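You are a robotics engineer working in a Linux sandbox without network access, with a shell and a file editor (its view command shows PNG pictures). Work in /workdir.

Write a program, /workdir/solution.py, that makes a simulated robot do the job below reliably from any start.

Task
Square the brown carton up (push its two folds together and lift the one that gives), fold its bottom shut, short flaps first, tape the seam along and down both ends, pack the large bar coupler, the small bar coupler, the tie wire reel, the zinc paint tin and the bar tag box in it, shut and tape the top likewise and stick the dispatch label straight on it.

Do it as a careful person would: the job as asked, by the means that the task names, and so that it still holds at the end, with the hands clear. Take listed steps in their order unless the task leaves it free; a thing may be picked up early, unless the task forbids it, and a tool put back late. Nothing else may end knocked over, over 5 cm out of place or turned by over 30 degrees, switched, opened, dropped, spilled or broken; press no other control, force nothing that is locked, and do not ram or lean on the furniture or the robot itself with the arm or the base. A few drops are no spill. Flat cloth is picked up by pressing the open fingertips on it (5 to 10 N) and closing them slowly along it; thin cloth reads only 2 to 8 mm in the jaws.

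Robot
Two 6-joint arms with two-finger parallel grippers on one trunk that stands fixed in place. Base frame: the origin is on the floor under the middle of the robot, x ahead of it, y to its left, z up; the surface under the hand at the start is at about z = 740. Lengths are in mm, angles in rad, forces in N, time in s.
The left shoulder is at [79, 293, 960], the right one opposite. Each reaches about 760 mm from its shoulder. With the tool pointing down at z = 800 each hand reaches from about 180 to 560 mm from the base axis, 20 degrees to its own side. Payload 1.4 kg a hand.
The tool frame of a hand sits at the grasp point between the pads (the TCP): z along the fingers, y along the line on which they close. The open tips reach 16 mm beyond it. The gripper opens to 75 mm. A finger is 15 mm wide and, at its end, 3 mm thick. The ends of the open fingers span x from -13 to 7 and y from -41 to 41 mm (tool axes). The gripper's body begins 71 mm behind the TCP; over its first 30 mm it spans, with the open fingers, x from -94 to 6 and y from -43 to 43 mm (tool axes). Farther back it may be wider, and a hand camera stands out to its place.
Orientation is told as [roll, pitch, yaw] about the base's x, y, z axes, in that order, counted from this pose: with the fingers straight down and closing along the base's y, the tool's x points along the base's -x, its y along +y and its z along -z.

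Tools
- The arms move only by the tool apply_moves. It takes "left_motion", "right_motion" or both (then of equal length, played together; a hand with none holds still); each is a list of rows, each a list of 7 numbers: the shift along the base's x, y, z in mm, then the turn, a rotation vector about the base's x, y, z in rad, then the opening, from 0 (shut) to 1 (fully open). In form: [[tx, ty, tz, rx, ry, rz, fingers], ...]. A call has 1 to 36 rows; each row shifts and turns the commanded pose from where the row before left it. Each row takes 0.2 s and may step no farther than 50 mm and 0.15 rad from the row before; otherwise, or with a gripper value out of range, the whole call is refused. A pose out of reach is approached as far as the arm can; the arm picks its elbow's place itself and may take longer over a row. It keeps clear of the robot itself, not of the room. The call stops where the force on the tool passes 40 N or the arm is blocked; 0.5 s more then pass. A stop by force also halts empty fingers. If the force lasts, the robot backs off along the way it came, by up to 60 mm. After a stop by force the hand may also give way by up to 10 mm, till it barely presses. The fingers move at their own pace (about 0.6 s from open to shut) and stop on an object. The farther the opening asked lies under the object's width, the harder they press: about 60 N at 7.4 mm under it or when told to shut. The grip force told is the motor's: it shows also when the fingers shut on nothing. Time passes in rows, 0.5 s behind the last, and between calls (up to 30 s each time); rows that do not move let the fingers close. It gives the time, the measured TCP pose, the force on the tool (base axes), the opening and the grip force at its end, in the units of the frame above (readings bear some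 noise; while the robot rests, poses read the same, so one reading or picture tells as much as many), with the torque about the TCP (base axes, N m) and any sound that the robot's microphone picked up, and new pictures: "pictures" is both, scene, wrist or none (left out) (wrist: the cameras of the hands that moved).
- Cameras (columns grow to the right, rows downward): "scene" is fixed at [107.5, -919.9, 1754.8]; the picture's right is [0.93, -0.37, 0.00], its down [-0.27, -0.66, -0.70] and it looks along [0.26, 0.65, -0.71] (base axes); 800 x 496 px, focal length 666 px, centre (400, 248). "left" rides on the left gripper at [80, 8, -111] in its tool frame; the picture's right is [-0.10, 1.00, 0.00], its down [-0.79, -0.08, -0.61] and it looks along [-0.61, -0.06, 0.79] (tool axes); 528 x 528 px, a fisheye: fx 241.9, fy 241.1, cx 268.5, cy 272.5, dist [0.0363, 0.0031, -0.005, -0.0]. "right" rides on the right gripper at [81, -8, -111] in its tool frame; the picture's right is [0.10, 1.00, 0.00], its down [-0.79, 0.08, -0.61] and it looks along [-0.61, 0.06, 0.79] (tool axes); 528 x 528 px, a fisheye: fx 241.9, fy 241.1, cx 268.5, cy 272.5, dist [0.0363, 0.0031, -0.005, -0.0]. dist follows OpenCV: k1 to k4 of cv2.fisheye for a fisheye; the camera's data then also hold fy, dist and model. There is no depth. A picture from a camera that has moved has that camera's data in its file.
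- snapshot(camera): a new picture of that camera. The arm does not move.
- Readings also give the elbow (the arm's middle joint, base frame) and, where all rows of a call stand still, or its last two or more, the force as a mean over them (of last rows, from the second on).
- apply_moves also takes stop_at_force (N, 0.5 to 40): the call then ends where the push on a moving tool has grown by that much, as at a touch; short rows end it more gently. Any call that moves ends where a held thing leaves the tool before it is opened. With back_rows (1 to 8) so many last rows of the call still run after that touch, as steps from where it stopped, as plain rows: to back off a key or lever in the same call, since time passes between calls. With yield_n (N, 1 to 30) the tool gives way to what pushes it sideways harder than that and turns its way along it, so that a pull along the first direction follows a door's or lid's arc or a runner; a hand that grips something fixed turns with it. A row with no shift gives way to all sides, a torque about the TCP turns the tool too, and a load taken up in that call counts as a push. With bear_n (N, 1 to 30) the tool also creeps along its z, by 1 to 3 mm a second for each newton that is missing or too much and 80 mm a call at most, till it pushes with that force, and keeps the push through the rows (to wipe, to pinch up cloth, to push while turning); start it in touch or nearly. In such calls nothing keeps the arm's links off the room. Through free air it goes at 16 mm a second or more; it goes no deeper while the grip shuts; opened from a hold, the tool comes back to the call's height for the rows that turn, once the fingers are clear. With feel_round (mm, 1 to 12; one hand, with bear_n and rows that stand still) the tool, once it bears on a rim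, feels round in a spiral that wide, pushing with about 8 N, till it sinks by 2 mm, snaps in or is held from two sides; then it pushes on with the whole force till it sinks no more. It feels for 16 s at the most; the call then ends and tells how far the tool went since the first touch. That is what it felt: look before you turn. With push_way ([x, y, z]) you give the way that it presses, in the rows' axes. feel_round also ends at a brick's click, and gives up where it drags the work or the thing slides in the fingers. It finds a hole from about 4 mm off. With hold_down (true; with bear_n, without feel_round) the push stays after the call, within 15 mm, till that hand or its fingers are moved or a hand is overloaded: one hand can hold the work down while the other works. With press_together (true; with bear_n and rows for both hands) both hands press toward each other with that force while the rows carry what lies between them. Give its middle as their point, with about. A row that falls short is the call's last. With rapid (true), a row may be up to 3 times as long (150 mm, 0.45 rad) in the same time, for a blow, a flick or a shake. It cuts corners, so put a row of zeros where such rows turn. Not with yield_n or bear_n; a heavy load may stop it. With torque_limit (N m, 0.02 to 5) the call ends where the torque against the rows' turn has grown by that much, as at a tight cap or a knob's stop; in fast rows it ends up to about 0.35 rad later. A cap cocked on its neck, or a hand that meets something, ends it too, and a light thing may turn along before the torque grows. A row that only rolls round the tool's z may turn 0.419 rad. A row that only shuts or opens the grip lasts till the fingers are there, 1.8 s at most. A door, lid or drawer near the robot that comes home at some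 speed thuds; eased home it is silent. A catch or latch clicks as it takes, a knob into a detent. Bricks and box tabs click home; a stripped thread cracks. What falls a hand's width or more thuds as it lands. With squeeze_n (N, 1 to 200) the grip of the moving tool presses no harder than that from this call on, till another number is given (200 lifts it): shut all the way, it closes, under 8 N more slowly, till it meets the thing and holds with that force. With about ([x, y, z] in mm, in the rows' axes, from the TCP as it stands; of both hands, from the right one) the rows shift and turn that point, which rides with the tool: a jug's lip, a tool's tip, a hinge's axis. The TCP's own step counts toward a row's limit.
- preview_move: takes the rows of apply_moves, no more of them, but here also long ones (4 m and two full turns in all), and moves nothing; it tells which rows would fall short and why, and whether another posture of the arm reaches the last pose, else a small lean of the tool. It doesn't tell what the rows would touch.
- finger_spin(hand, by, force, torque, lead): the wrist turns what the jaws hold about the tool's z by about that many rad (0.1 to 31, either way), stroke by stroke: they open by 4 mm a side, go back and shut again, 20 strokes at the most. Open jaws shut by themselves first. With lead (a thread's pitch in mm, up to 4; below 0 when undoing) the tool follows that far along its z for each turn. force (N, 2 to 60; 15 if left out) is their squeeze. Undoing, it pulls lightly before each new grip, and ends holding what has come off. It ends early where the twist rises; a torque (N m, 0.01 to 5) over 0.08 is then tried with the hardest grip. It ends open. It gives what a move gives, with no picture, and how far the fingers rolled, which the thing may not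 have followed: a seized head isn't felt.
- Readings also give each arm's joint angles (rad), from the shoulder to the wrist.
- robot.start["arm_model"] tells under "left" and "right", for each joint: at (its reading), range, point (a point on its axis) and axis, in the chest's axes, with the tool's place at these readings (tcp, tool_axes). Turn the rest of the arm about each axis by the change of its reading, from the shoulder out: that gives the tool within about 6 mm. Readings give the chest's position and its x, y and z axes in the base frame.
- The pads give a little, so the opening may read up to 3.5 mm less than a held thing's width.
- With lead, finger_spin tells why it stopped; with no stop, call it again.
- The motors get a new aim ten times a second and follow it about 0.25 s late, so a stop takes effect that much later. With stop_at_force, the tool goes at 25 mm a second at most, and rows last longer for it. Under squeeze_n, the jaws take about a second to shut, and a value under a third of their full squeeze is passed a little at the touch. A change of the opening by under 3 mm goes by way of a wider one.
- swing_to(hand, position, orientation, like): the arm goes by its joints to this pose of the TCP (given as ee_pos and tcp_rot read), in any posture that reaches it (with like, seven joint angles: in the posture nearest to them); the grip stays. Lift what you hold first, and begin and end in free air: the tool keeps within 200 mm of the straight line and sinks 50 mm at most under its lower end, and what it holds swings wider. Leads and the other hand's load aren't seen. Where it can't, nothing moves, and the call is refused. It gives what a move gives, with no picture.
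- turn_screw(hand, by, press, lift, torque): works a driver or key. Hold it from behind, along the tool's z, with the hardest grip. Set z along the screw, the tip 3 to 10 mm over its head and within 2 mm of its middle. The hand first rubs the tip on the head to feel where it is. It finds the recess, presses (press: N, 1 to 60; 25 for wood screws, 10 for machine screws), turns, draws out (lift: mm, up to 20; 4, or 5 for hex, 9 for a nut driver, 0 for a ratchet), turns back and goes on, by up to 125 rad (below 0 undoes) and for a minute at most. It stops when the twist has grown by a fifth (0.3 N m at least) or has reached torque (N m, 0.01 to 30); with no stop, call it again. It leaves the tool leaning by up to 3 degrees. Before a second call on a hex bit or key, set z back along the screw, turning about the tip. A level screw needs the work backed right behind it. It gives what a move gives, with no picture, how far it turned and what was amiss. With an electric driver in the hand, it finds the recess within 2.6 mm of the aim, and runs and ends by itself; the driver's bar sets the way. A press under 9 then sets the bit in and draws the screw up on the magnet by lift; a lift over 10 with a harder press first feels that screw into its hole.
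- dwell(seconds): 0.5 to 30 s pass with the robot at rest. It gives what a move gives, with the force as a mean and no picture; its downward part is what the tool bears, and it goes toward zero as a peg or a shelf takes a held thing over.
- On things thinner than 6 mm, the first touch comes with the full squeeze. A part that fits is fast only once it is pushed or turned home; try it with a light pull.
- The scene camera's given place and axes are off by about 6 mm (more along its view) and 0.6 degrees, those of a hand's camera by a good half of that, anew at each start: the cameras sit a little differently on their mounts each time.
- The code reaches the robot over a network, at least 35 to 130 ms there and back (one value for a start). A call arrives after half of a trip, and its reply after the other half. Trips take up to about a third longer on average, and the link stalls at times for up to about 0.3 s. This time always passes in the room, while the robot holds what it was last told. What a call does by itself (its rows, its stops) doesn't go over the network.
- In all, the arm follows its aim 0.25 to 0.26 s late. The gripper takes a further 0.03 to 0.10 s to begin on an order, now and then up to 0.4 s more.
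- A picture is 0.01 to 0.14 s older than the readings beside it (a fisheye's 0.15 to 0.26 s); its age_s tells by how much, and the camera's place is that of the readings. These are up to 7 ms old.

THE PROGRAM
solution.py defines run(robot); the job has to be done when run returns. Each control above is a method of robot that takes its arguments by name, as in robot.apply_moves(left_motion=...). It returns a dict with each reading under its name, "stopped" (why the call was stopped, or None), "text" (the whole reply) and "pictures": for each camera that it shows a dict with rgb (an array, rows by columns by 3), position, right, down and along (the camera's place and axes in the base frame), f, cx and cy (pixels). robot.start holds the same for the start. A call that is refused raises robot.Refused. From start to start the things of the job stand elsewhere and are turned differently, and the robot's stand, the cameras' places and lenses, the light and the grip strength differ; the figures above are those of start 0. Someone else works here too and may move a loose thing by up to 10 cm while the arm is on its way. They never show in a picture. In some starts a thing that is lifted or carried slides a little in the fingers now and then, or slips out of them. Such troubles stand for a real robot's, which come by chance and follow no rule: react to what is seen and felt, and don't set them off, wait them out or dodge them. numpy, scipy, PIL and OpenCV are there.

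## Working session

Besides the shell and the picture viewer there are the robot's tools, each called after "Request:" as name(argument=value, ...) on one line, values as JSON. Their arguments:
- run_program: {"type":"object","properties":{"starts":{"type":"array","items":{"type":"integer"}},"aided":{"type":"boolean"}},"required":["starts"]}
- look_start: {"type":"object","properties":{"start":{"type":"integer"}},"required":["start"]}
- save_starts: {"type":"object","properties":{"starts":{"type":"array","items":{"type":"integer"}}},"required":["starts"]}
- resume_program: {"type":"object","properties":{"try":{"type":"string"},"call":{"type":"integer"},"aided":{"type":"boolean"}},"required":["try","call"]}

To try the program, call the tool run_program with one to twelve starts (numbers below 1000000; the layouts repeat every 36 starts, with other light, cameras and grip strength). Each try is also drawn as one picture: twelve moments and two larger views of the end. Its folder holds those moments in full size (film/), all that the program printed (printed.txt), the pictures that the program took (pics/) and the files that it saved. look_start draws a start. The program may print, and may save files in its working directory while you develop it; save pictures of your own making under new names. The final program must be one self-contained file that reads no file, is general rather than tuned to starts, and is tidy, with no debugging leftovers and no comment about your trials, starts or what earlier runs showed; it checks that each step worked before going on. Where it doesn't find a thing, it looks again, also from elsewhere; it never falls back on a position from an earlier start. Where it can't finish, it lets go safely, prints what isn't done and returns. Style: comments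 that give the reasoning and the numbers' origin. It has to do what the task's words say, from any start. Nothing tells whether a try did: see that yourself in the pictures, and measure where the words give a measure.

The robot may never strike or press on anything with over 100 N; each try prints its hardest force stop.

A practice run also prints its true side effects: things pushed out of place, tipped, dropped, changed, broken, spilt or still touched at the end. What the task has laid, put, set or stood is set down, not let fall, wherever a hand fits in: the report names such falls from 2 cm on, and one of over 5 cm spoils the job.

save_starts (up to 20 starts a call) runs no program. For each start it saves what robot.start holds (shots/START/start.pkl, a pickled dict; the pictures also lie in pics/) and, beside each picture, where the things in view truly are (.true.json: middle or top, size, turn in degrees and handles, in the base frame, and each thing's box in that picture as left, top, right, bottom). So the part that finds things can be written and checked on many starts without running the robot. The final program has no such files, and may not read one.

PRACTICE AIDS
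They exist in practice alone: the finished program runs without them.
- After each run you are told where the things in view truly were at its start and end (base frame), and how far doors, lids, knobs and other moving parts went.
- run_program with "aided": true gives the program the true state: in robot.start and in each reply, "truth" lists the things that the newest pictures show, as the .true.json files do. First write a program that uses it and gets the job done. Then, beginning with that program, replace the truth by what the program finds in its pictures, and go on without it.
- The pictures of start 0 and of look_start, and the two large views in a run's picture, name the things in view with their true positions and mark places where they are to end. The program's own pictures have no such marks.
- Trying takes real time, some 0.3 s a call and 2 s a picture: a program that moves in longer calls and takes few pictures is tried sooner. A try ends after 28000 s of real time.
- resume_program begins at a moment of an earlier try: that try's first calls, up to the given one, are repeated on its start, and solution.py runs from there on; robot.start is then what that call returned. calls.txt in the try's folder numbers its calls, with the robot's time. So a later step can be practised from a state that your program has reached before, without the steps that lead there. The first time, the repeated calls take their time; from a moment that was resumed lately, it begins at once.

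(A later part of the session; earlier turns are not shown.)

```bash
cd /workdir; cat src/62_turn* src/90_run*
```

```text
# ---------------------------------------------------------------------------------------------
# Carrying and turning the carton
# ---------------------------------------------------------------------------------------------

HANG = 60.0  # so far above its centre of gravity the carton hangs, between two fingertips


def tipped(carton):
    """The carton after a quarter turn away from the robot."""
    if carton.lying:
        return replace(carton, lying=False)
    return replace(carton, lying=True, corner=180 - carton.corner,
                   upper=carton.lower, lower=carton.upper)


def pivot(carton, arm, offset):
    """The point of an end wall that lies by `offset` from the centre of gravity. Shutting the
    flaps at one mouth moves that centre by 14 mm toward the other."""
    wall = carton.wall(arm.name)
    shift = 14 * (carton.lower == SHUT) - 14 * (carton.upper == SHUT)
    # A little toward the sharp corners, the tips press the carton square instead of flat.
    aside = 0.45 * (90 - carton.corner)
    return wall.world(vec(CARD / 2 + 2, aside, shift) + (offset @ wall.axes) * (0, 1, 1))


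def swinging_place(rig, goal):
    """Where the carton swings round, counted from its goal. As it swings, its far lower edge
    sweeps out by up to 60 mm, and must not come to rest on the feeder to its left."""
    aside, ahead = vec(0, min(rig.carton.y - goal.y, 0), 0), 60 * goal.ground.axes[:, 0]
    crowded = rig.carton.lying and room_around(rig, goal.changed(aside + ahead), (*GOODS, "board")) < 0
    return aside - 0.8 * ahead * crowded


def carrying_way(carton, goal, swing, arm, first, second, dip, roll):
    """Take the carton by its ends, lift it and set it down as `goal`. Taken on the side that is to
    come up, it swings round by its own weight, at `swing` from the goal. `first` and `second` are
    the fingers' headings."""
    outward = [arm.side * each.ground.axes[:, 1] for each in (carton, goal)]
    tips = carton.lying != goal.lying
    hang = HANG if tips else 18  # with the flaps folded in, there is no card higher up
    start = pivot(carton, arm, hang * (-carton.ground.axes[:, 0] if tips else UP))
    take = Aim(start, pointing(carton.yaw - arm.side * first, dip, roll))
    put = Aim(pivot(goal, arm, hang * UP), pointing(goal.yaw - arm.side * second, dip, roll))
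    high = BENCH + math.hypot(tips * (start[2] - BENCH), put.point[2] - BENCH) + 15
    over = put.shifted((high - put.point[2]) * UP)
    return [take.shifted(30 * outward[0]), take, take.shifted((15 + 15 * tips) * UP),
            over.shifted(swing), over, put, put.shifted(30 * outward[1])]


def carrying_choices(carton, goal, arm):
    """Those with which nothing but a corner of the tips touches the wall."""
    def clear(each, heading, dip, roll):
        axes, normal = pointing(each.yaw - arm.side * heading, dip, roll), each.wall(arm.name).axes[:, 0]
        return headroom(axes, normal) > 6 and -normal @ axes[:, 2] < cos(12)
    headings = range(30, 111, 10)
    return [(first, second, dip, roll) for dip in (5, 15, 25, 35) for roll in range(-180, 180, 30)
            for second in headings if clear(goal, second, dip, roll)
            for first in headings if abs(first - second) < 35 and clear(carton, first, dip, roll)]


def carry(rig, place, tip):
    """Bring the carton to a place (x, y, yaw), with or without a quarter turn."""
    def there(carton):
        return replace(carton, x=place[0], y=place[1], yaw=place[2])

    def goal():
        return replace(there(tipped(rig.carton) if tip else rig.carton), corner=90)

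    def way(arm, *choice):
        return carrying_way(rig.carton, goal(), swing, arm, *choice)

    def room(gone):
        ways = [way(rig.left, *choice) for choice in carrying_choices(rig.carton, goal(), rig.left)[::5]]
        return min(room_around(rig, goal(), gone) - berth_for_goods(goal()),
                   rig.rate(rig.left, ways, ignore=("carton", *gone), beside=False).max() - 4)

    swing = swinging_place(rig, goal())
    print("  swing", I(swing))  # DEV
    make_room(rig, room, goal())
    chosen = line_up(rig, partial(locate_carton, rig), way,
                     lambda arm: carrying_choices(rig.carton, goal(), arm), rig.arms,
                     lambda first, second, dip, roll: (abs(first - 75) + abs(second - 75) + dip) / 8,
                     ignore=("carton", *[good.name for good in rig.packed]), beside=False)
    print("  carry", chosen.values())  # DEV
    ways = {arm: way(arm, *chosen[arm]) for arm in rig.arms}
    rig.move({arm: ways[arm][:1] for arm in rig.arms})
    rig.settle(*rig.arms, within=3)
    # The carton weighs 1.1 N, and a tip slides on card at about half of what it presses with.
    weight = 1.1 + sum(WEIGHTS[good.name] for good in rig.packed)
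    held = {arm: [aim.but(force=(3.5 + 1.35 * weight) * unit(facing.point - aim.point) + weight / 2 * UP)
                  for aim, facing in zip(ways[arm], ways[rig.other(arm)])] for arm in rig.arms}
    rig.maybe = there(rig.carton), goal()
    rig.move({arm: [ways[arm][1], held[arm][1]] for arm in rig.arms}, 35)
    rig.move({arm: held[arm][2:5] for arm in rig.arms}, 50)
    rig.move({arm: [held[arm][5], *ways[arm][5:]] for arm in rig.arms}, 30)
    rig.note(goal())
    locate_carton(rig, look(rig, "left", "right"), rig.maybe[0])


def berth_for_goods(carton):
    """Where the carton stays for packing, a hand must still fit in beside it."""
    return 30 if not carton.lying and carton.lower == SHUT else 10


def workable(rig, carton, room, folding=True):
    """Whether the hands have so much room to fold and tape the carton where it stands."""
    carton, taper = replace(carton, corner=90, upper=OPEN), copy.copy(rig.right)
    taper.load, depths = Thing(GUN, 0, 0, 0).taken(GUN_IN_HAND), {"left": 155, "right": 135}
    tasks = [(taper, [sum(taping_way(carton, GUN_IN_HAND), [])]),
             (rig.left, [shutting_way(carton, 60, 35)[::5]])]
    if folding:
        tasks += [(rig.left, [long_flap_way(carton, side, dip, 79 - 15 * carton.taped)[::2]
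                              for dip in (-6, 6, 18)]) for side in SIDES[2:]]
        tasks += [(arm, [short_flap_way(carton, depths, arm, *choice)[::3]])
                  for arm, choice in zip(rig.arms, ((85, 30, 82), (60, 22, 15)))]
    return all(rig.rate(arm, ways, ignore=("carton", GUN, *GOODS), beside=False).max() > room
               for arm, ways in tasks)


def work_place(rig, carton):
    """Where the carton, lying or standing as given, is best worked on. By the arms' ranges that is
    a little to the right of the middle, and further out for the lower work on its top."""
    wish = replace(carton, x=440 + 20 * (berth_for_goods(carton) > 10), y=-137, yaw=6, corner=90)
    changes = sorted(itertools.product(range(-45, 46, 15), range(-40, 41, 8), (-4, 0, 4)),
                     key=lambda change: norm(change * vec(0.5, 1, 4)))
    for room in (10, 2):
        found = []
        for change in changes:
            place, cost = wish.changed(change), norm(change * vec(0.5, 1, 4))
            if found and cost > min(found)[0]:
                break
            if (room_around(rig, place, GOODS) > room + 3
                    and rig.bench.distance(place.ground.origin) < -WIDTH / 2 - 25):
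                cost += 22 * (room_around(rig, place, (FEEDER,)) < berth_for_goods(place))
                if (not found or cost < min(found)[0]) and (place.lying or workable(rig, place, room)):
                    found.append((cost, place.x, place.y, place.yaw))
        if found:
            print("  place", room, I(min(found)))  # DEV
            return min(found)[1:]
    raise Setback("there is no place where both hands can work on the carton")


def tip_over(rig):
    carry(rig, work_place(rig, tipped(rig.carton)), True)


def put_right(rig, folding=True):
    """Bring the carton back if it has been pushed out of the hands' range."""
    if not workable(rig, rig.carton, 0 if folding else 3, folding):
        carry(rig, work_place(rig, rig.carton), False)


def stand_up(rig):
    """A quarter turn brings the mouth that is to be the bottom up, where it can be folded."""
    if rig.carton.lying and rig.carton.corner < 60:
        square_up(rig)
    if rig.carton.lying:
        tip_over(rig)
    if rig.carton.lying:
        raise Setback("the carton fell back")


def turn_over(rig):
    """Two quarter turns bring the taped bottom down."""
    for _ in range(2):
        if rig.carton.lying or rig.carton.upper == SHUT:
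            tip_over(rig)
    if rig.carton.lying or rig.carton.lower != SHUT:
        raise Setback("the carton fell back")
# ---------------------------------------------------------------------------------------------
# The job
# ---------------------------------------------------------------------------------------------

ATTEMPTS = 8
# A fit or a plan that is left without any data ends in one of the latter two.
MISHAPS = Setback, ValueError, LookupError
# Each step takes up the work from whatever state an earlier attempt at it has left.
STEPS = (("find the things", survey),
         ("square the carton up", square_up),
         ("stand it with its bottom up", stand_up),
         ("fold the bottom in", fold_in),
         ("tape the bottom", tape),
         ("turn the carton over", turn_over),
         *[(f"pack the {name}", partial(pack, name=name)) for name in GOODS],
         ("fold the top in", fold_in),
         ("tape the top", tape),
         ("lay the label on", lay_label),
         ("press the label down", press_label))


def back_out(rig, arm):
    """A way out of a tight spot, in steps toward more room; in doubt up and backward."""
    steps = unit(np.array(list(itertools.product((-1, 0, 1), (-1, 0, 1), (0, 1))), float))
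    way = [arm.aim]
    for _ in range(12):
        tries = [way[-1].shifted(20 * step).but(axes=ry(tilt) @ way[-1].axes)
                 for tilt in (0, -5) for step in steps]
        room = rig.rate(arm, [[aim] for aim in tries], enough=40)
        bias = steps @ (5 * UP - 4 * way[-1].axes[:, 2])
        best = np.argmax(room + np.r_[bias, bias - 2])
        way.append(tries[best])
        if len(way) > 3 and room[best] > 30:
            break
    return way


def let_go(rig):
    """Take the forces off, and bring the hands into the open, as far as that goes."""
    with suppress(Setback):
        rig.move({arm: [Aim(arm.tool(*TIP), arm.tool.axes, arm.aim.gap)] for arm in rig.arms}, 40)
    for arm in rig.arms:
        with suppress(Setback):
            if not arm.load and arm.aim.gap < arm.gap - 1.5:  # the fingers pinch something
                rig.grip(arm, min(arm.gap + 20, FULL_GAP))
    for arm in rig.arms * 2:
        with suppress(Setback):
            if rig.rate(arm, [[arm.aim]], enough=40)[0] < 30:
                rig.move({arm: back_out(rig, arm)}, 60)


def recover(rig):
    """After a setback, free the hands and see how things now are."""
    let_go(rig)
    if rig.bench is None:
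        return
    park(rig, *[arm for arm in rig.arms if not arm.load])
    if GUN in rig.fallen and rig.tape_laid:  # it may lie on the carton and hide much of it
        find_fallen(rig, GUN)
    locate_carton(rig, look(rig, "left", "right"), *(() if rig.tape_laid else rig.maybe))
    if GUN in rig.fallen:
        find_fallen(rig, GUN)
    if rig.fallen or rig.left.holds(*GOODS) or rig.attempt in (3, 6):
        review_goods(rig)
    for arm in rig.arms[:1 + (rig.carton.lower != SHUT)]:  # the right hand may go on packing
        if arm.holds(*GOODS):
            leave(rig, arm)
    park(rig, *[arm for arm in rig.arms if not arm.load])


def carry_out(rig, task, step):
    """Try a step until it works; it returns whether it did."""
    for rig.attempt in range(ATTEMPTS):
        try:
            if rig.attempt:
                recover(rig)
            rig.maybe = ()
            step(rig)
            return True
        except MISHAPS as setback:
            print(f"{task}: {setback}")
            failed(rig, setback)  # DEV
    return False


def clear_away(rig):
    """Lay down what the hands still hold, and take them away from the work."""
    for arm in rig.arms:
        if arm.holds(GUN):
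            return_gun(rig)
        elif arm.holds(*GOODS):
            leave(rig, arm)
    park(rig, *rig.arms)


def finish(rig, cleanly):
    """Leave the work with empty hands, whether it is done or not."""
    for _ in range(3):
        try:
            if not cleanly:
                let_go(rig)
            clear_away(rig)
            return
        except MISHAPS as setback:
            print(f"clearing away: {setback}")
            cleanly = False


def run(robot):
    rig, left_over = Rig(robot), list(STEPS)
    while left_over and carry_out(rig, *left_over[0]):
        left_over.pop(0)
    finish(rig, not left_over)
    print("Not done: " + "; ".join(task for task, _ in left_over) if left_over else "All done.")
```

```bash
cd /workdir; cat src/68_pack*
```

```text
# ---------------------------------------------------------------------------------------------
# Packing
# ---------------------------------------------------------------------------------------------

# Between the upright flaps the hand has little room, and the left end must stay free for the short
# flap there to be bent down. This layout leaves the most room by the shapes of hand and goods.
# For each good: the turn of the grip (see at_good) and the choice for `stowing`.
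SLOTS = {LARGE: (90, vec(-14, -97, 0, 91, 36, -2, 3, 8)),
         SMALL: (0, vec(35, 24, 0, 91, -4, -15, -12, -8)),
         REEL: (0, vec(50, -43, 0, 129, 20, -10, -10, 2)),
         TIN: (0, vec(-20, -50, 0, 89, 18, -2, 4, 10)),
         TAGS: (0, vec(-19, 13, 0, 90, -9, 0, 1, 16))}
HANDOVER = 360, 90  # the middle of what both hands reach from above
# Heights and tilts on the way in: high up, the wrist cannot bend far enough to point straight down.
SHAFT = (215, 20), (170, 10), (120, 0), (45, 0)


def grip_width(good, turn):
    return good.size[0 if turn > 45 else 1]


def at_good(good, turn, pitch, lean=0.0, play=20.0):
    """The open fingers around a good, their tips 5 mm above its foot. At a `turn` of 0 they close
    across it, at 90 on its ends. `pitch` tilts the hand alone, `lean` the good with it. Tilted back
    by more than 48 degrees, the hand grips higher up, as its camera would meet the bench."""
    width, height = grip_width(good, turn), good.size[2]
    axes = rz(good.yaw + turn) @ rx(lean) @ ry(pitch) @ DOWNWARD
    at = vec(-2.5, 0, TIP[2] - min(height / 2 - 5, 15) / cos(pitch))
    return Aim(vec(good.x, good.y, good.foot + (height * cos(lean) + width * abs(sin(lean))) / 2),
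               axes, min(width + play, FULL_GAP), at=at + 2.4 * min(pitch + 48, 0) * UP @ axes)


def fetching_way(good, turn, pitch, spin=0.0):
    aim = at_good(good.changed((0, 0, spin)), turn, pitch)
    return [aim.shifted(z * UP) for z in (80, good.size[2] + 3, 0)]


def raised(aim, z, tilt):
    return aim.shifted(z * UP).but(axes=ry(-tilt) @ aim.axes)


def spins(good):
    """The turns about the upright after which a good looks the same."""
    return [(spin,) for spin in range(0, 360, 15 if good.round else 180)]


def all_grips(good):
    both = good.name in (LARGE, SMALL) and good.lie == FLAT
    return itertools.product((0, 90) if both else (0,), (-54, *range(-48, 37, 12)))


def fetching_room(rig, arm, goods, grip, gone=()):
    """For each of these places of a good, the room that the hand has to take or leave it there."""
    ways = [fetching_way(good, *grip, *spin) for good in goods for spin in spins(good)]
    return rig.rate(arm, ways, ignore=(goods[0].name, "carton lower", *gone), touch=("bench",),
                    beside=[PARKED[rig.other(arm).name]]).reshape(len(goods), -1).max(1)


def best_room(rig, arm, good, gone=()):
    return max(fetching_room(rig, arm, [good], grip, gone)[0] for grip in all_grips(good))


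def fetch(rig, arm, name, grip, least=-3):
    """Pick a good up from the bench with the grip (turn, pitch), after a last look at it."""
    def way(_, spin):
        return fetching_way(rig.things[name], *grip, spin)

    park(rig, rig.other(arm))
    spin, = line_up(rig, partial(locate, rig, name), way, spins(rig.things[name]), [arm], least=least,
                    ignore=(name, "carton lower"), touch=("bench",))[arm]
    good, aims = rig.things[name], way(arm, spin)
    held = Frame(aims[-1].at, aims[-1].axes.T @ rz(good.yaw + spin))
    take(rig, arm, name, grip_width(good, grip[0]), held, aims[1:], *aims[-3::-1])


def free_places(rig, good, margin=50):
    """Places for a good, so far from the bench's edge and with room for the fingers around it."""
    points = np.array(list(itertools.product(range(180, 600, 20), range(-160, 500, 20), [BENCH + 15])))
    room = np.min([shape.distance(points) for shape in rig.obstacles((good.name,))], 0)
    return [replace(good, x=x, y=y, foot=BENCH)
            for x, y, _ in points[(room > 58) & (rig.bench.distance(points) < -margin)]]


def leave(rig, arm):
    """Set the held good down on the bench, as near to the left hand as there is room."""
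    held = arm.load.frame

    def way(place):
        aim = Aim(place.frame.origin, place.frame.axes @ held.axes.T, min(arm.gap + 20, FULL_GAP),
                  at=held.origin)
        return [aim.shifted(80 * UP), aim.shifted(35 * UP), aim]

    places = [(replace(place, yaw=yaw),) for place in free_places(rig, arm.load.thing)[::3]
              for yaw in range(0, 360, 30)]
    place, = rig.best(arm, way, places,
                      lambda place: norm((place.frame.origin - rig.left.aim.point)[:2]) / 20,
                      touch=("bench",))
    rig.travel({arm: way(place)[0].but(gap=0)}, pace=0.7)
    put(rig, arm, place, way(place), way(place)[:1])


def shift(rig, arm, places, merits):
    """Move a good to the best of the places that the hand can. It returns whether it could."""
    free_up(rig, places[0].name, partial(best_room, rig, arm))
    good, options = rig.things[places[0].name], []
    for grip in all_grips(good):
        here = fetching_room(rig, arm, [good], grip)[0]
        if here > 2:
            room = np.minimum(here, fetching_room(rig, arm, places, grip))
            scores = np.where(room > 2, room + merits - abs(grip[1]) / 12 - grip[0] / 45, -np.inf)
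            options.append((scores.max(), scores.argmax(), grip))
    score, index, grip = max(options, default=(-np.inf, 0, 0))
    if score == -np.inf:
        return False
    print("  shift", good.name, grip, I([places[index].x, places[index].y, places[index].yaw, score]))  # DEV
    fetch(rig, arm, good.name, grip)
    place = replace(places[index], lie=arm.load.thing.lie)  # as it was seen from close by
    way = partial(fetching_way, place, *grip)
    aims = way(*rig.best(arm, way, spins(place), least=-5, touch=("bench",)))
    rig.travel({arm: aims[0].but(gap=0)}, pace=0.7)
    put(rig, arm, place, aims, aims[:1])
    return True


def make_room(rig, room, *wanted):
    """Put goods aside, away from the carton and from the `wanted` places of things, for as long as
    they keep room(goods taken as gone) below zero."""
    for _ in GOODS:
        if room(()) >= 0 or room([good.name for good in rig.loose]) < room(()) + 1:
            return
        zone = [prism for thing in (rig.carton, *wanted) for prism in thing.prisms()]

        def distance(good):
            return min(prism.distance(good.frame.origin) for prism in zone)

        good = max(rig.loose, key=lambda good: room((good.name,)) - distance(good) / 100)
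        places = sorted((place for place in free_places(rig, good)
                         if place.y > 110 and distance(place) > 100), key=partial(apart, good))
        places = [place.changed((0, 0, turn)) for place in places[:60:2]
                  for turn in (0, -45, 45, 90)[:1 if good.round else 4]]
        if not (places and shift(rig, rig.left, places, vec(*[-apart(good, p) / 20 for p in places]))):
            raise Setback(f"the {good.name} is in the way")


def gather(rig):
    """Bring over what only the right hand reaches, while the carton is flat and not in its way.
    As there is no later chance, the soft arm may brush what lies beside it."""
    for good in rig.loose:
        room, grip = max((fetching_room(rig, rig.right, [good], grip)[0], grip) for grip in all_grips(good))
        if best_room(rig, rig.left, good, GOODS) < -20 and room > -8:
            fetch(rig, rig.right, good.name, grip, -10)
            leave(rig, rig.right)


def stowing(carton, good, choice):
    """The good in its place, and the ways down and up again. It comes down a little beside its
    place, where there is more room, and goes the rest just above the floor."""
    x, y, z, heading, pitch, lean, *beside = choice
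    turn, (x, y, _) = SLOTS[good.name][0] * (good.lie == FLAT), carton.ground(x, y, 0)
    good = replace(good, x=x, y=y, yaw=carton.yaw + heading - turn, foot=FLOOR + z)
    aim, step = at_good(good, turn, pitch, lean, play=8), carton.ground.axes @ vec(*beside, 0)
    shaft = [raised(aim.shifted(step), max(high - z, 45), tilt) for high, tilt in SHAFT]
    return (good, [*shaft, aim.shifted(step + 6 * UP), aim.shifted(4 * UP), aim],
            [aim.shifted(33 * UP), *shaft[::-1]])


def plan_stowing(rig, good):
    """Suit a good's slot to where the carton and the other goods are. If a fallen good has taken
    the slot, this one goes on top of that."""
    carton, right = rig.carton, rig.right
    others = [shape for shape in rig.obstacles(("carton lower", "carton upper"))
              if shape.distance(carton.frame.origin) < 150]
    rules = {"touch": ("bench",), "beside": False}

    def rooms(choices):
        goods, downs, ups = zip(*[stowing(carton, good, choice) for choice in choices])
        hulls = np.array([each.prisms()[0].hull() for each in goods])
        steps = np.array([down[-3].point - down[-1].point for down in downs])
        # Brushing something sideways does no harm, coming down on it does.
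        return np.min([
            rig.rate(right, [down[:5] for down in downs], ignore=("carton lower", *GOODS), **rules),
            rig.rate(right, [[down[-3], down[-1], up[0]] for down, up in zip(downs, ups)],
                     ignore=("carton lower",), **rules) + 5,
            flap_room(carton, hulls) - 2,
            *[shape.distance(hulls).min(1) + 6 for shape in others],
            *[shape.distance(hulls + steps[:, None]).min(1) for shape in others]], 0)

    def merits(slot, choices):
        room = rooms(choices)
        return (np.minimum(room, 8) + 0.3 * room
                - np.abs(choices - slot) @ vec(0.4, 0.4, 0, 0.02, 0.1, 0.1, 0, 0))

    for level in sorted({0, *[each.foot + each.size[2] - FLOOR for each in rig.packed]}):
        slot = SLOTS[good.name][1] + np.r_[level * UP, [0] * 5]
        _, choice = rig.hunt(partial(merits, slot), [slot], vec(3, 3, 0, 7, 3, 3, 4, 4),
                             np.geomspace(1.5, 0.2, 7))
        print("  stow", good.name, I(rooms([choice])), I(choice))  # DEV
        if rooms([choice])[0] > -4:
            return choice
    raise Setback(f"there is no room for the {good.name} in the carton")


def flap_room(carton, hulls):
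    """How far goods keep from where the left flap swings."""
    return norm(carton.flap("left", 0).local(hulls)[..., ::2]).min(-1) - FLAP


def pass_on(rig, arm, name, grips):
    """Lay a good where the right hand can take it with one of the grips."""
    make_room(rig, lambda gone: best_room(rig, arm, rig.things[name], gone) - 2.5)
    spot = Thing(name, *HANDOVER, 0)
    for berth, margin in ((0, 50), (0, 35), (75, 35), (115, 25)):
        make_room(rig, lambda gone: min([apart(spot, good) - berth for good in rig.loose
                                         if good.name not in (name, *gone)] + [1]), spot)
        good = rig.things[name]
        places = [replace(place, yaw=yaw)
                  for place in sorted(free_places(rig, good, margin), key=partial(apart, spot))[:40]
                  for yaw in range(0, 180, 180 if good.round else 15)]
        for grip in grips:
            room = fetching_room(rig, rig.right, places, grip)
            count = min((room > 9).sum(), 20 if good.round else 120)
            some = np.argsort(-room.round(), kind="stable")[:count]
            if len(some) and shift(rig, arm, [places[i] for i in some], room[some]):
                return
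    raise Setback(f"the {name} cannot be passed to the right hand")


def take_up(rig, name):
    """Take a good into the right hand, in the grip that its slot calls for."""
    turn, pitch = SLOTS[name][0] * (rig.things[name].lie == FLAT), SLOTS[name][1][4]
    # Held by its ends, a coupler may be set down on the next of its six flats.
    grips = [(turn, pitch - 60), (turn, pitch)][turn == 0:]
    # Far to the left the right arm comes near the robot's body and sees less truly. There it wants
    # more room, and after a failure it leaves the good to the left hand.
    wary = (15 + FAR * rig.attempt) * (rig.things[name].y > HANDOVER[1] + 50)
    for enough in (max(wary, 4), 4, 4):
        good = rig.things[name]
        room = [fetching_room(rig, rig.right, [good], grip)[0] for grip in grips]
        if max(room) > enough:
            break
        pass_on(rig, rig.right if good.y < -60 else rig.left, name, grips)
    fetch(rig, rig.right, name, grips[np.argmax(np.minimum(room, 10))])


def fishing_way(good, turn, choice):
    """Down into the carton where there is room, over to a good, and down around its upper part."""
    spin, pitch, lean, ahead, rise, play, *beside = choice
    aim = at_good(good.changed((0, 0, spin)), turn, pitch, lean, play)
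    aim, over = aim.but(at=aim.at + vec(ahead, 0, 0) - rise * UP @ aim.axes), good.size[2] - rise + 3
    return [*[raised(aim.shifted(vec(*beside, -rise)), *each) for each in SHAFT[:-1]],
            aim.shifted(vec(*beside, over + 10)), aim.shifted(over * UP), aim]


def fish_out(rig, name):
    """Take a good out of the carton into which it has fallen, so that it can be set down properly.
    Near a wall the hand may push the flaps 12 mm aside, and the shutting fingers may have to turn
    the good by 25 degrees and tilt it by 15."""
    right, good, rules = rig.right, rig.things[name], {"touch": ("bench",), "beside": False}

    def merits(turn, choices):
        ways = [fishing_way(good, turn, choice) for choice in choices]
        room = np.min([rig.rate(right, [way[part] for way in ways], ignore=ignore, **rules) + give
                       for part, ignore, give in ((slice(4), ("carton lower",), 0),
                                                  (slice(4, 6), ("carton lower", "carton upper"), 0),
                                                  (slice(5, 6), ("carton lower",), 12))], 0)
        # A flap does not give way to what comes down on its edge, as the camera's rod might.
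        body = np.array([way[-1].tool.world(HAND_BODY[:, :3]) for way in ways])
        low = rig.carton.frame.local(body)[..., 2] - HAND_BODY[:, 3] < LONG_RIM + FLAP + 3
        room -= 20 * (low & ~rig.carton.covers(body)).any(1)
        # The tips must come 16 mm below the top, and well below the middle of a round side.
        highest = good.size[2] - (42 if turn and good.lie == ON_SIDE else 21)
        strains = np.c_[wrap(choices[:, 0], 180) * (not good.round), choices[:, 2:5]]
        excess = np.maximum(np.abs(strains) - (25, 15, 6, highest), 0).sum(1)
        return np.minimum(room, 6) + 0.1 * room - excess

    inward = 0.3 * (rig.carton.frame.origin - good.frame.origin)[:2]
    choices = [(spin + skew, pitch, lean, 0, 5, 30, *inward) for spin, in spins(good)
               for skew, pitch, lean in itertools.product((-25, 0, 25), (-24, 0, 24), (-12, 0, 12))]
    turns = (0,) if good.round or good.lie == ON_END or name == TAGS else (0, 90)
    merit, choice, turn = max(((*rig.hunt(partial(merits, turn), choices, vec(8, 6, 5, 3, 3, 6, 10, 10),
                                          np.geomspace(2, 0.2, 12)), turn) for turn in turns),
                              key=lambda find: find[0])
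    print("  fish", I([merit, turn]), I(choice))  # DEV
    if merit < -8:
        raise Setback(f"the hand does not fit in beside the {name}")
    park(rig, rig.left)
    line_up(rig, partial(locate, rig, name), lambda _: fishing_way(rig.things[name], turn, choice)[:1],
            [()], [right], least=-8)
    aims = fishing_way(rig.things[name], turn, choice)
    held = Frame(aims[-1].at, at_good(good, turn, choice[1]).axes.T @ rz(good.yaw))
    take(rig, right, name, grip_width(good, turn), held, aims[1:], *aims[-2::-1])


def pack(rig, name):
    """Set a good down in its slot in the carton."""
    right = rig.right
    if not right.load and rig.things[name] in rig.packed:
        if name not in rig.dropped:
            return
        if rig.attempt > 5:
            print(f"The {name} stays in the carton as it has fallen.")
            return
        fish_out(rig, name)
    if right.load and name in rig.dropped:  # that grip does not suit the slot
        leave(rig, right)
    if not right.load:
        put_right(rig)
        take_up(rig, name)
    good = right.load.thing
    slot = plan_stowing(rig, good)
    line_up(rig, partial(locate_carton, rig),
            lambda _: [stowing(rig.carton, good, slot)[1][0].but(gap=0)], [()], [right], least=-4)
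    put(rig, right, *stowing(rig.carton, good, plan_stowing(rig, good)))
    # The hand has felt it arrive. Where the camera sees it, too, that tells its place better.
    merit, _, seen = search(rig, look(rig, "right"), rig.things[name], 15)
    if merit > 0.05:
        rig.note(seen)
```

```bash
cd /workdir; cat src/40_motion* src/58_handle*
```

```text
# ---------------------------------------------------------------------------------------------
# Moving
# ---------------------------------------------------------------------------------------------

ROW_TIME, ROWS_PER_CALL = 0.2, 36
ROW_SHIFT, ROW_TURN = 45.0, 0.135  # nine tenths of what apply_moves allows in one row
FAR = 80.0  # clearances beyond this are all alike
ROBOT_BERTH = 15.0  # the robot refuses poses that come near itself, so keep further from it
JOINT_BERTH = vec(0.1, 0.1, 0.45, 0.2, 0.2, 0.2)  # the robot follows badly with a straight elbow
PARKED = {name: Aim(vec(390, 290 * side, 1240), pointing(-15 * side, 25))  # out of all ways
          for name, side in (("left", 1), ("right", -1))}


def between(first, second):
    """The least distance between two sets of balls, for each posture."""
    a, b = first[..., :3] - vec(400, 0, 900), second[..., :3] - vec(400, 0, 900)
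    squares = ((a ** 2).sum(-1)[..., None] + (b ** 2).sum(-1)[..., None, :]
               - 2 * a @ np.swapaxes(b, -1, -2))
    return (np.sqrt(np.maximum(squares, 0)) - first[..., 3:] - second[..., None, :, 3]).min((1, 2))


class Rig:
    """The robot and what is known of the things around it."""

    def __init__(self, robot):
        self.robot = robot
        self.arms = self.left, self.right = Arm("left"), Arm("right")
        self.things = {}  # by name; a thing that is in a hand is that arm's load instead
        self.fixtures = []  # other shapes to keep clear of
        self.bench = None  # a prism whose outline is the bench top's
        self.random = np.random.default_rng(0)
        self.attempt = 0  # how often the present step has failed
        self.maybe = ()  # how else the carton may lie, should the present move go wrong
        self.gun_home = None  # where the gun belongs
        self.tape_laid = False  # the gun has done its run, but is not yet back there
        self.fallen = []  # the names of things that may have tumbled and are yet to be found
        self.dropped = set()  # the names of things that have fallen and not been set down since
        self.label = None  # the label's frame, once it lies on the carton
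        self.scene_faults = np.zeros(6)  # shift and tilt of the scene camera, in its own axes
        self.casts = {}  # each camera's colour cast
        self.take(robot.start)
        for arm in self.arms:
            arm.sent = arm.read
            self.reset(arm, arm.gap)

    @property
    def carton(self):
        return self.things[Carton.name]

    @property
    def loose(self):
        return [thing for name, thing in self.things.items() if name in GOODS and thing.foot < FLOOR]

    @property
    def packed(self):
        return [thing for name, thing in self.things.items() if name in GOODS and thing.foot >= FLOOR]

    def note(self, thing):
        if thing.name == Carton.name:  # what is packed goes along
            for good in self.packed:
                x, y, _ = thing.ground.world(self.carton.ground.local(good.frame.origin))
                self.note(replace(good, x=x, y=y, yaw=good.yaw + thing.yaw - self.carton.yaw))
        self.things[thing.name] = thing
        return thing

    def other(self, arm):
        return self.right if arm is self.left else self.left

    def take(self, reply):
        """Take over the readings of a reply."""
        for arm in self.arms:
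            axes = Rotation.from_euler("xyz", reply[arm.name + "_tcp_rot"]).as_matrix() @ DOWNWARD
            arm.read = arm.inverse(vec(*reply[arm.name + "_ee_pos"])[None], axes[None])[0][0]
            arm.gap = float(reply[arm.name + "_finger_gap"])

    def reset(self, arm, gap):
        """Go on from where the arm stands."""
        arm.effort = arm.lead = arm.trim = np.zeros(6)
        arm.aim = Aim(arm.tool(*TIP), arm.tool.axes, min(gap, FULL_GAP))

    # -- clearance ------------------------------------------------------------------------------

    def obstacles(self, ignore=()):
        shapes = [prism for thing in self.things.values() for prism in thing.prisms()]
        return [shape for shape in shapes + self.fixtures if not shape.name.startswith(ignore)]

    def gauge(self, arm, ignore=(), touch=(), beside=True):
        """A function of joint angles and gaps that tells how much room the arm has there.

        Shapes whose names begin as in `ignore` do not count, those in `touch` (and the "bench")
        do not count for the pads. `beside` lists the other arm's aims; True takes it where it is
        and False leaves it out."""
        shapes = [(shape, 0) for shape in self.obstacles(ignore)]
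        shapes += [(shape, ROBOT_BERTH) for shape in TRUNK]
        bounds = [shape.frame.world(BOX_CORNERS * shape.extent) for shape, _ in shapes]
        other = self.other(arm)
        if beside:
            aims = [other.aim] if beside is True else beside
            others = np.vstack(np.concatenate(other.balls(other.solve(aims)[0], other.gap), 1))
            others = others[others[:, 3] > 7]

        def room(q, gaps):
            hand, links = arm.balls(q, np.maximum(gaps, arm.gap) if arm.load else gaps)
            balls = np.concatenate([hand, links[:, 3:]], 1)
            pads = np.arange(balls.shape[1]) < PAD_BALLS
            pads[len(FINGERS) + len(HAND_BODY):hand.shape[1]] = True  # the load touches, too
            free = balls[..., 2] - balls[..., 3] - BENCH
            if "bench" in touch:
                free[:, pads] = FAR
            low, high = balls[..., :3] - balls[..., 3:] - FAR, balls[..., :3] + balls[..., 3:] + FAR
            for (shape, berth), corners in zip(shapes, bounds):
                near = ((high > corners.min(0)) & (low < corners.max(0))).all(-1)
                if shape.name.startswith(touch):
                    near[:, pads] = False
                if near.any():
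                    some = balls[near]
                    free[near] = np.minimum(free[near],
                                            shape.distance(some[:, :3]) - some[:, 3] - berth)
            stout = balls[0, :, 3] > 7
            own = between(hand[:, stout[:hand.shape[1]]], links[:, :10]) - ROBOT_BERTH
            free = np.where(own > 0, free.min(1), np.minimum(free.min(1), own))
            if beside:
                free = np.minimum(free, between(balls[:, stout], others) - ROBOT_BERTH)
            return free
        return room

    def rate(self, arm, ways, enough=20.0, beside=True, **rules):
        """For each way (a list of aims) the least room on it, up to `enough`. Nearness to the
        joints' ends counts alike: 0.1 rad is worth 10 mm."""
        aims = [aim for way in ways for aim in way]
        q, spare = arm.solve(aims)
        command = arm.commands(q, arm.efforts(q, aims))
        # Near full stretch a radian of the elbow is worth few millimetres.
        spare = np.minimum(spare + 0.05, np.minimum((command - JOINT_MIN) * vec(1, 1, 0.4, 1, 1, 1),
                                                    JOINT_MAX - command).min(1))
        starts = np.cumsum([0] + [len(way) for way in ways[:-1]])
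        scores = np.minimum(100 * spare - 1000 * np.maximum(0.03 - spare, 0), enough)
        reachable = np.minimum.reduceat(scores, starts) > 0
        check = np.flatnonzero(np.repeat(reachable, [len(way) for way in ways]))
        gaps, room = np.array([aim.gap for aim in aims]), self.gauge(arm, beside=beside, **rules)
        other = self.other(arm)
        others = [other.told_balls([other.aim] if beside is True else beside)] if beside else []
        for chunk in filter(len, np.array_split(check, len(check) // 300 + 1)):
            told = arm.told_balls([aims[i] for i in chunk])
            own = ([between(told, np.vstack(balls)) for balls in others]
                   + [(shape.distance(told[..., :3]) - told[..., 3]).min(1) for shape in TRUNK])
            scores[chunk] = np.min([scores[chunk], room(q[chunk], gaps[chunk]),
                                    np.min(own, 0) - ROBOT_BERTH], 0)
        return np.minimum.reduceat(scores, starts) - 100 * ~reachable

    def best(self, arm, make, choices, cost=None, least=0.0, **rules):
        """The choice for which make(*choice) is the roomiest way, less its cost (in mm). Once a
        step has failed twice, chance has a growing say, so that it is tried in other ways."""
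        choices = list(choices)
        scores = self.rate(arm, [make(*choice) for choice in choices], **rules)
        costs = np.array([cost(*choice) if cost else 0 for choice in choices])
        costs = costs + 1.5 * max(self.attempt - 1, 0) * self.random.random(len(costs))
        if scores.max() < least:
            raise Setback(f"the {arm.name} hand has no room ({scores.max():.0f} mm at best)")
        return choices[int(np.argmax(np.where(scores >= least, scores - costs, -np.inf)))]

    def hunt(self, merits, choices, spread, widths, count=60, keep=5):
        """Keep the best of the choices (rows of numbers) and draw new ones around them, by each of
        the widths times `spread` in turn. It returns the best merit and its choice."""
        choices = np.array(choices, float)
        scores = merits(choices)
        for width in widths:
            top = np.argsort(-scores)[:keep]
            new = self.random.normal(choices[np.resize(top, count)], width * spread)
            choices, scores = np.vstack([choices[top], new]), np.r_[scores[top], merits(new)]
        return scores.max(), choices[scores.argmax()]

    # -- playing rows ---------------------------------------------------------------------------

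    def play(self, tracks):
        """Send tracks {arm: (joint angles, efforts, gaps)} of equal length as rows."""
        commands = {}
        for arm, (q, effort, _) in tracks.items():
            command = arm.commands(q, effort) + arm.trim
            for row, step in zip(command, np.diff(q, axis=0, prepend=arm.solve([arm.aim])[0])):
                arm.lead = np.clip(arm.lead + 1.5 * step, -DRAG, DRAG)
                row += arm.lead
            commands[arm] = np.vstack([arm.sent, np.clip(command, JOINT_MIN + 0.02, JOINT_MAX - 0.02)])
        # Cut up any step that would be too long for one row.
        parts = 1
        for arm, command in commands.items():
            posture = Posture(arm.side, command)
            parts = np.maximum(parts, np.ceil(np.maximum(
                norm(np.diff(posture.tcp, axis=0)) / (ROW_SHIFT + 2),
                norm(turn_between(posture.axes[:-1], posture.axes[1:])) / (ROW_TURN + 0.005))))
        times = np.concatenate([i + np.arange(1, n + 1) / n for i, n in enumerate(parts)])
        for some in np.array_split(times, math.ceil(len(times) / ROWS_PER_CALL)):
            self.send({arm: (np.stack([np.interp(some, range(len(c)), c) for c in command.T], 1),
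                             tracks[arm][2][np.ceil(some).astype(int) - 1])
                       for arm, command in commands.items()})
        for arm, (_, effort, _) in tracks.items():
            arm.effort = effort[-1]

    def send(self, rows, missed=0.0):
        """Call apply_moves with {arm: (joint angles to command, gaps)}. A row that falls short is
        the call's last; the rest follow as long as no more than 12 mm have been `missed` in all."""
        motions = {}
        for arm, (command, gaps) in rows.items():
            posture = Posture(arm.side, np.vstack([arm.sent, command]))
            motions[arm.name + "_motion"] = np.c_[
                np.diff(posture.tcp, axis=0), turn_between(posture.axes[:-1], posture.axes[1:]),
                np.clip(gaps, 0, FULL_GAP) / FULL_GAP].round(6).tolist()
        try:
            reply = self.robot.apply_moves(**motions)
        except self.robot.Refused as refusal:
            raise self.halted(f"refused: {refusal}") from None
        short = "; ".join(f"{key}: {reply[key]}" for key in reply if "out of reach" in key)
        done = max(map(int, re.findall(r"row (\d+)", short)), default=len(gaps))
        missed += sum(float(shift) + 100 * float(turn)
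                      for shift, turn in re.findall(r"([\d.]+) mm and ([\d.]+) rad", short))
        for arm, (command, _) in rows.items():
            arm.sent = command[done - 1]
            arm.adrift |= arm.name in short
        self.heed(reply, [short] * (missed > 12))
        if done < len(gaps):
            self.send({arm: [part[done:] for part in row] for arm, row in rows.items()}, missed)

    def heed(self, reply, troubles):
        """Take over a reply, and raise a setback if it tells of a stop or a slip."""
        self.take(reply)
        for arm in self.arms:
            if reply["stopped"]:  # this sets the commands of both hands back to where they are
                arm.sent = arm.read
            if arm.holds(GUN, *GOODS) and arm.gap < 10:  # they are at least 20 mm thick
                x, y, _ = arm.tool.world(arm.load.frame.origin)
                thing, arm.load = replace(arm.load.thing, x=x, y=y, foot=BENCH), None
                self.fallen.append(self.note(thing).name)
                self.dropped.add(thing.name)
                troubles.append(f"the {thing.name} has slipped out of the fingers")
        if troubles or reply["stopped"]:
            raise self.halted("; ".join(troubles) or reply["stopped"])

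    def halted(self, why):
        for arm in self.arms:
            self.reset(arm, 0.0 if arm.load or (arm.aim.gap == 0 and arm.gap < 8) else arm.gap)
            arm.adrift = True
        return Setback(why)

    def move(self, ways, speed=80.0):
        """Lead the hands along straight lines through their aims, {arm: aims}, in step."""
        last = {arm: arm.aim for arm in ways}
        samples = {arm: [] for arm in ways}
        for i in range(max(map(len, ways.values()))):
            goals = {arm: way[min(i, len(way) - 1)] for arm, way in ways.items()}
            # A turn counts as the way of a point 120 mm out, a change of force as the 5 mm
            # per N by which the arm gives.
            length = max(max(norm(goal.point - last[arm].tool(*goal.at)),
                             120 * norm(turn_between(last[arm].axes, goal.axes)),
                             5 * norm(goal.force - last[arm].force)) for arm, goal in goals.items())
            count = max(1, math.ceil(length / (speed * ROW_TIME)))
            for arm, goal in goals.items():
                samples[arm] += last[arm].toward(goal, np.arange(1, count + 1) / count)
            last = goals
        tracks = {}
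        for arm, aims in samples.items():
            q, spare = arm.solve(aims)
            if spare.min() < -0.14:
                raise Setback(f"the {arm.name} hand cannot reach")
            tracks[arm] = q, arm.efforts(q, aims), np.array([aim.gap for aim in aims])
        self.play(tracks)
        for arm in ways:
            arm.aim = last[arm]

    def grip(self, arm, gap):
        """Work the fingers alone; such a row lasts until they are there."""
        self.send({arm: ([arm.sent] * 2, [gap] * 2)})
        arm.aim = arm.aim.but(gap=gap)

    def grasp(self, arm, thing, width, held):
        """Shut the fingers on a thing, which then lies at the frame `held` in the hand."""
        self.grip(arm, 0)
        print(f"  grasp {thing.name} {arm.gap:.1f} of {width:.0f}")  # DEV
        if not -6 < arm.gap - width < 5:  # the pads give by up to 3.5 mm
            raise Setback(f"the fingers have missed the {thing.name}")
        self.things.pop(thing.name, None)
        arm.load = thing.taken(held)

    def release(self, arm, thing, gap):
        """Open the fingers on a load that has been set down as `thing`."""
        self.grip(arm, min(max(gap, arm.gap + 7), FULL_GAP))
        arm.load, arm.aim = None, arm.aim.eased()
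        self.dropped.discard(self.note(thing).name)

    def settle(self, *arms, within=1.5):
        """In free air, add to the commands what friction has kept the joints from doing."""
        for _ in range(2):
            late = [arm for arm in arms if norm(arm.lag) > within]
            if not late:
                return
            for arm in late:
                missing = arm.solve([arm.aim])[0][0] - arm.true_joints()[0]
                arm.trim = np.clip(arm.trim + 0.8 * missing, -0.04, 0.04)
            self.move({arm: [arm.aim] for arm in late})

    # -- free travel ----------------------------------------------------------------------------

    def route(self, arm, goal, berth, **rules):
        """Corner postures of a free way to `goal`: two random trees, then cut short."""
        ends = arm.solve([arm.aim, goal])[0]
        gap, gauge = max(arm.aim.gap, goal.gap), self.gauge(arm, **rules)

        def room(q):
            """What is carried stays over the bench, so that it cannot fall on the floor."""
            if not arm.holds(GUN, *GOODS):
                return gauge(q, gap)
            posture = Posture(arm.side, q)
            centres = arm.footing().world(posture.tcp + posture.axes @ arm.load.centre)
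            return np.minimum(gauge(q, gap), berth - 30 - self.bench.distance(centres))

        tight, widening = np.minimum(room(ends), berth) - 1.5, 30

        def free(a, b):
            """Near a tight end the way need only be as roomy as that end."""
            q = np.linspace(a, b, int(np.abs(b - a) @ vec(25, 25, 20, 12, 9, 5)) + 2)
            need = (tight + widening * norm(q[:, None] - ends)).min(1)
            return (room(q) >= np.minimum(need, berth)).all()

        if free(*ends):
            return ends
        trees = [[[ends[0]]], [[ends[1]]]]  # each tree is a list of ways from its root
        for turn in range(900):
            tree, facing = trees[turn % 2], trees[1 - turn % 2]
            slack = vec(0.5, 0.7, 0.7, 0.8, 0.6, 0.6) * min(0.2 + turn / 150, 1.2)  # short ways first
            widening = 30 if turn < 300 else 5
            target = self.random.uniform(
                *np.clip([ends.min(0) - slack, ends.max(0) + slack],
                         JOINT_MIN + arm.faults[:6] + JOINT_BERTH,
                         JOINT_MAX + arm.faults[:6] - JOINT_BERTH))
            way = min(tree, key=lambda w: norm(w[-1] - target))
            new = way[-1] + unit(target - way[-1]) * min(norm(target - way[-1]),
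                                                         self.random.uniform(0.1, 0.7))
            if not free(way[-1], new):
                continue
            tree.append(way + [new])
            rest = min(facing, key=lambda w: norm(w[-1] - new))
            if free(new, rest[-1]):
                corners = (way + [new] + rest[::-1])[::1 - 2 * (turn % 2)]
                break
        else:
            raise Setback(f"the {arm.name} arm finds no free way")
        for _ in range(25):
            i, j = sorted(self.random.choice(len(corners) - 1, 2, replace=False))
            a, b = (corners[k] + self.random.random() * (corners[k + 1] - corners[k])
                    for k in (i, j))
            if free(a, b):
                corners = corners[:i + 1] + [a, b] + corners[j + 1:]
        return np.array(corners)

    def travel(self, goals, berth=25.0, pace=1.0, ignore=()):
        """Bring the hands to their goals, {arm: aim}, through free air: together if they then
        keep apart, else one after the other."""
        if len(goals) == 2:
            try:
                routes = {arm: self.route(arm, goal, berth, ignore=ignore, beside=False)
                          for arm, goal in goals.items()}
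                tracks = self.paced(routes, pace)
                gaps = between(*(np.concatenate(arm.balls(tracks[arm], FULL_GAP), 1)
                                 for arm in self.arms))
                if gaps.min() >= min(berth + ROBOT_BERTH, gaps[0] - 2, gaps[-1] - 2):
                    return self.follow(tracks, goals)
            except Setback:
                pass
            first = max(goals, key=lambda arm: self.rate(arm, [[goals[arm]]], enough=FAR)[0])
            for arm in (first, self.other(first)):
                self.travel({arm: goals[arm]}, berth, pace, ignore)
            return None
        routes = {arm: self.route(arm, goal, berth, ignore=ignore) for arm, goal in goals.items()}
        return self.follow(self.paced(routes, pace), goals) if goals else None

    @staticmethod
    def paced(routes, pace):
        """The routes cut into equally many rows, with a gentle start and end."""
        fine, clocks = {}, {}
        for arm, corners in routes.items():
            fine[arm] = np.vstack([np.linspace(a, b, 12) for a, b in zip(corners, corners[1:])])
            posture = Posture(arm.side, fine[arm])
            clocks[arm] = np.r_[0, np.cumsum(1e-6 + np.maximum.reduce([
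                norm(np.diff(posture.tcp, axis=0)) / ROW_SHIFT,
                norm(turn_between(posture.axes[:-1], posture.axes[1:])) / ROW_TURN,
                np.abs(np.diff(fine[arm], axis=0)).max(1) / 0.2]))]
        count = math.ceil(max(clock[-1] for clock in clocks.values()) / pace)
        shares = np.r_[np.arange(count) + 0.6, count] / count
        return {arm: np.stack([np.interp(shares * clock[-1], clock, q) for q in fine[arm].T], 1)
                for arm, clock in clocks.items()}

    def follow(self, tracks, goals):
        for arm in tracks:
            arm.trim = np.zeros(6)
            self.anchor(arm)
        # Fingers shut only half way there, where they cannot pinch what they have just left.
        self.play({arm: (q, arm.efforts(q, [goals[arm].eased()] * len(q)),
                         np.maximum(goals[arm].gap, arm.aim.gap * (np.arange(len(q)) < len(q) // 2)))
                   for arm, q in tracks.items()})
        for arm, goal in goals.items():
            arm.aim = goal.eased()
            self.anchor(arm)

    def anchor(self, arm):
        """Rows are relative, so after a stop tell the robot the command outright."""
        if not arm.adrift or self.rate(arm, [[arm.aim]], enough=FAR)[0] < 8:
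            return
        posture = Posture(arm.side, arm.sent[None])
        angles = Rotation.from_matrix(posture.axes[0] @ DOWNWARD).as_euler("xyz")
        try:
            self.heed(self.robot.swing_to(hand=arm.name, position=posture.tcp[0].tolist(),
                                          orientation=angles.tolist(),
                                          like=np.insert(arm.sent, 2, 0).tolist()), [])
            arm.adrift = False
        except self.robot.Refused:
            pass
# ---------------------------------------------------------------------------------------------
# Handling things
# ---------------------------------------------------------------------------------------------

def line_up(rig, relook, way, choices, arms, cost=None, **rules):
    """Bring the hands to the beginning of the best way(arm, *choice) and look from there. It
    returns each arm's choice, once the thing that relook(views) finds has stayed in its place."""
    for _ in range(4):
        chosen, beside = {}, len(arms) == 1
        for arm in arms[::-1]:
            chosen[arm] = rig.best(arm, partial(way, arm), choices(arm) if callable(choices) else choices,
                                   cost, **{"beside": beside, **rules})
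            beside = way(arm, *chosen[arm])[::2]
        rig.travel({arm: way(arm, *chosen[arm])[0] for arm in arms})
        before = {arm: arm.aim for arm in rig.arms}
        relook(look(rig, *[arm.name for arm in arms]))
        strayed = [arm for arm in rig.arms if arm.aim is not before[arm]]  # for a second look
        park(rig, *[arm for arm in strayed if arm not in arms])
        starts = {arm: way(arm, *chosen[arm])[0] for arm in arms}
        if all(norm(aim.point - before[arm].point) < 12
               and norm(turn_between(aim.axes, before[arm].axes)) < 0.15 for arm, aim in starts.items()):
            rig.travel({arm: starts[arm] for arm in arms if arm in strayed})
            return chosen
    raise Setback("the thing does not stay in its place")


def park(rig, *arms):
    rig.travel({arm: PARKED[arm.name] for arm in arms
                if norm(arm.aim.point - PARKED[arm.name].point) > 1})


def lower(rig, arm, way, *more):
    """Go down a way, with a halt to make sure of the aim before its last 20 mm."""
    low = [aim for aim in way if aim.point[2] < way[-1].point[2] + 20]
    rig.move({arm: way[:-len(low)]})
    rig.settle(arm, within=2)
    rig.move({arm: [*low, *more]}, 45)


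def take(rig, arm, name, width, held, down, *up):
    """Come down around a thing, grasp it and lift it."""
    rig.fallen.append(name)  # if this goes wrong, it does not lie as it seemed to
    lower(rig, arm, down)
    if arm.lag[2] > 9:
        raise Setback(f"a finger has come down on the {name}")
    rig.grasp(arm, rig.things[name], width, held)
    rig.fallen.pop()
    rig.move({arm: [aim.but(gap=0) for aim in up]}, 60)


def put(rig, arm, thing, down, up):
    """Set the load down as `thing` by the way `down`, and leave it by the way `up`. The gun's
    heavy nose may have sagged in the fingers, and is pressed level."""
    press, sag = (6, 25) if thing.name == GUN else (2.5, 12)
    lower(rig, arm, [aim.but(gap=0) for aim in down], down[-1].but(gap=0, force=-press * UP))
    if arm.lag[2] > sag + 10 * rig.attempt:
        raise Setback(f"the {thing.name} has come down on something")
    rig.release(arm, thing, down[-1].gap)
    rig.move({arm: [aim.but(gap=max(aim.gap, arm.aim.gap)) for aim in up]})


def shove(rig, name, steps):
    """Push a good, or the gun by its roll, with the shut fingertips 15 mm below its top.
    `steps` maps the ways (x, y) by which it might be pushed to their merits."""
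    def way(_, step, *pose):
        body, step = rig.things[name].prisms()[name == GUN], vec(*step, 0)
        hull = body.hull() - body.frame.origin
        touch = Aim(body.frame.origin + (hull @ unit(step)).min() * unit(step)
                    + (hull[:, 2].max() - 15) * UP, pointing(*pose))
        first = touch.shifted(-18 * unit(step))
        return [first.shifted(45 * UP), first, touch.shifted(step), first.shifted(step + 45 * UP)]

    def possible(arm):
        choices = list(itertools.product(steps, range(-90, 91, 20), (30, 42, 55, 75, 100),
                                         range(-180, 180, 45)))
        for part, ignore in ((slice(2), ()), (slice(2, 4), (name,))):
            choices = choices and list(itertools.compress(choices, rig.rate(
                arm, [way(arm, *choice)[part] for choice in choices], touch=("bench",),
                ignore=("carton lower", *ignore), beside=[PARKED[rig.other(arm).name]]) > 1))
        return choices

    options = {arm: possible(arm) for arm in rig.arms}
    arm = max(options, key=lambda arm: max((steps[step] for step, *_ in options[arm]), default=-np.inf))
    if not options[arm]:
        raise Setback(f"neither hand can get at the {name}")
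    park(rig, rig.other(arm))
    choice = line_up(rig, partial(locate, rig, name), lambda *choice: way(*choice)[:2], options[arm],
                     [arm], lambda step, heading, dip, roll: abs(dip - 75) / 20 - steps[step],
                     ignore=("carton lower",), touch=("bench",))[arm]
    print("  shove", name, I(choice[0]), choice[1:], I([steps[choice[0]], max(steps.values())]))  # DEV
    rig.fallen.append(name)
    rig.settle(arm, within=2)
    rig.move({arm: way(arm, *choice)}, 40)
    find_fallen(rig, name)


def free_up(rig, name, room):
    """Shove a thing out of a corner, or into reach, until room(thing) is enough for a grip."""
    for _ in range(3):
        thing = rig.things[name]
        if room(thing) > 2:
            return
        hull = np.vstack([prism.hull() for prism in thing.prisms()])

        def free(step):
            swept = np.linspace(hull, hull + step, 9)
            return (rig.bench.distance(thing.frame.world(thing.centre) + step) < -40
                    and all(shape.distance(swept).min() > min(shape.distance(hull).min(), 2) - 1
                            for shape in rig.obstacles((name,))))

        steps = [length * rz(bearing)[:, 0] for length in (40, 80) for bearing in range(0, 360, 30)]
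        shove(rig, name, {(*step[:2],): room(thing.changed(step)) for step in filter(free, steps)})
```

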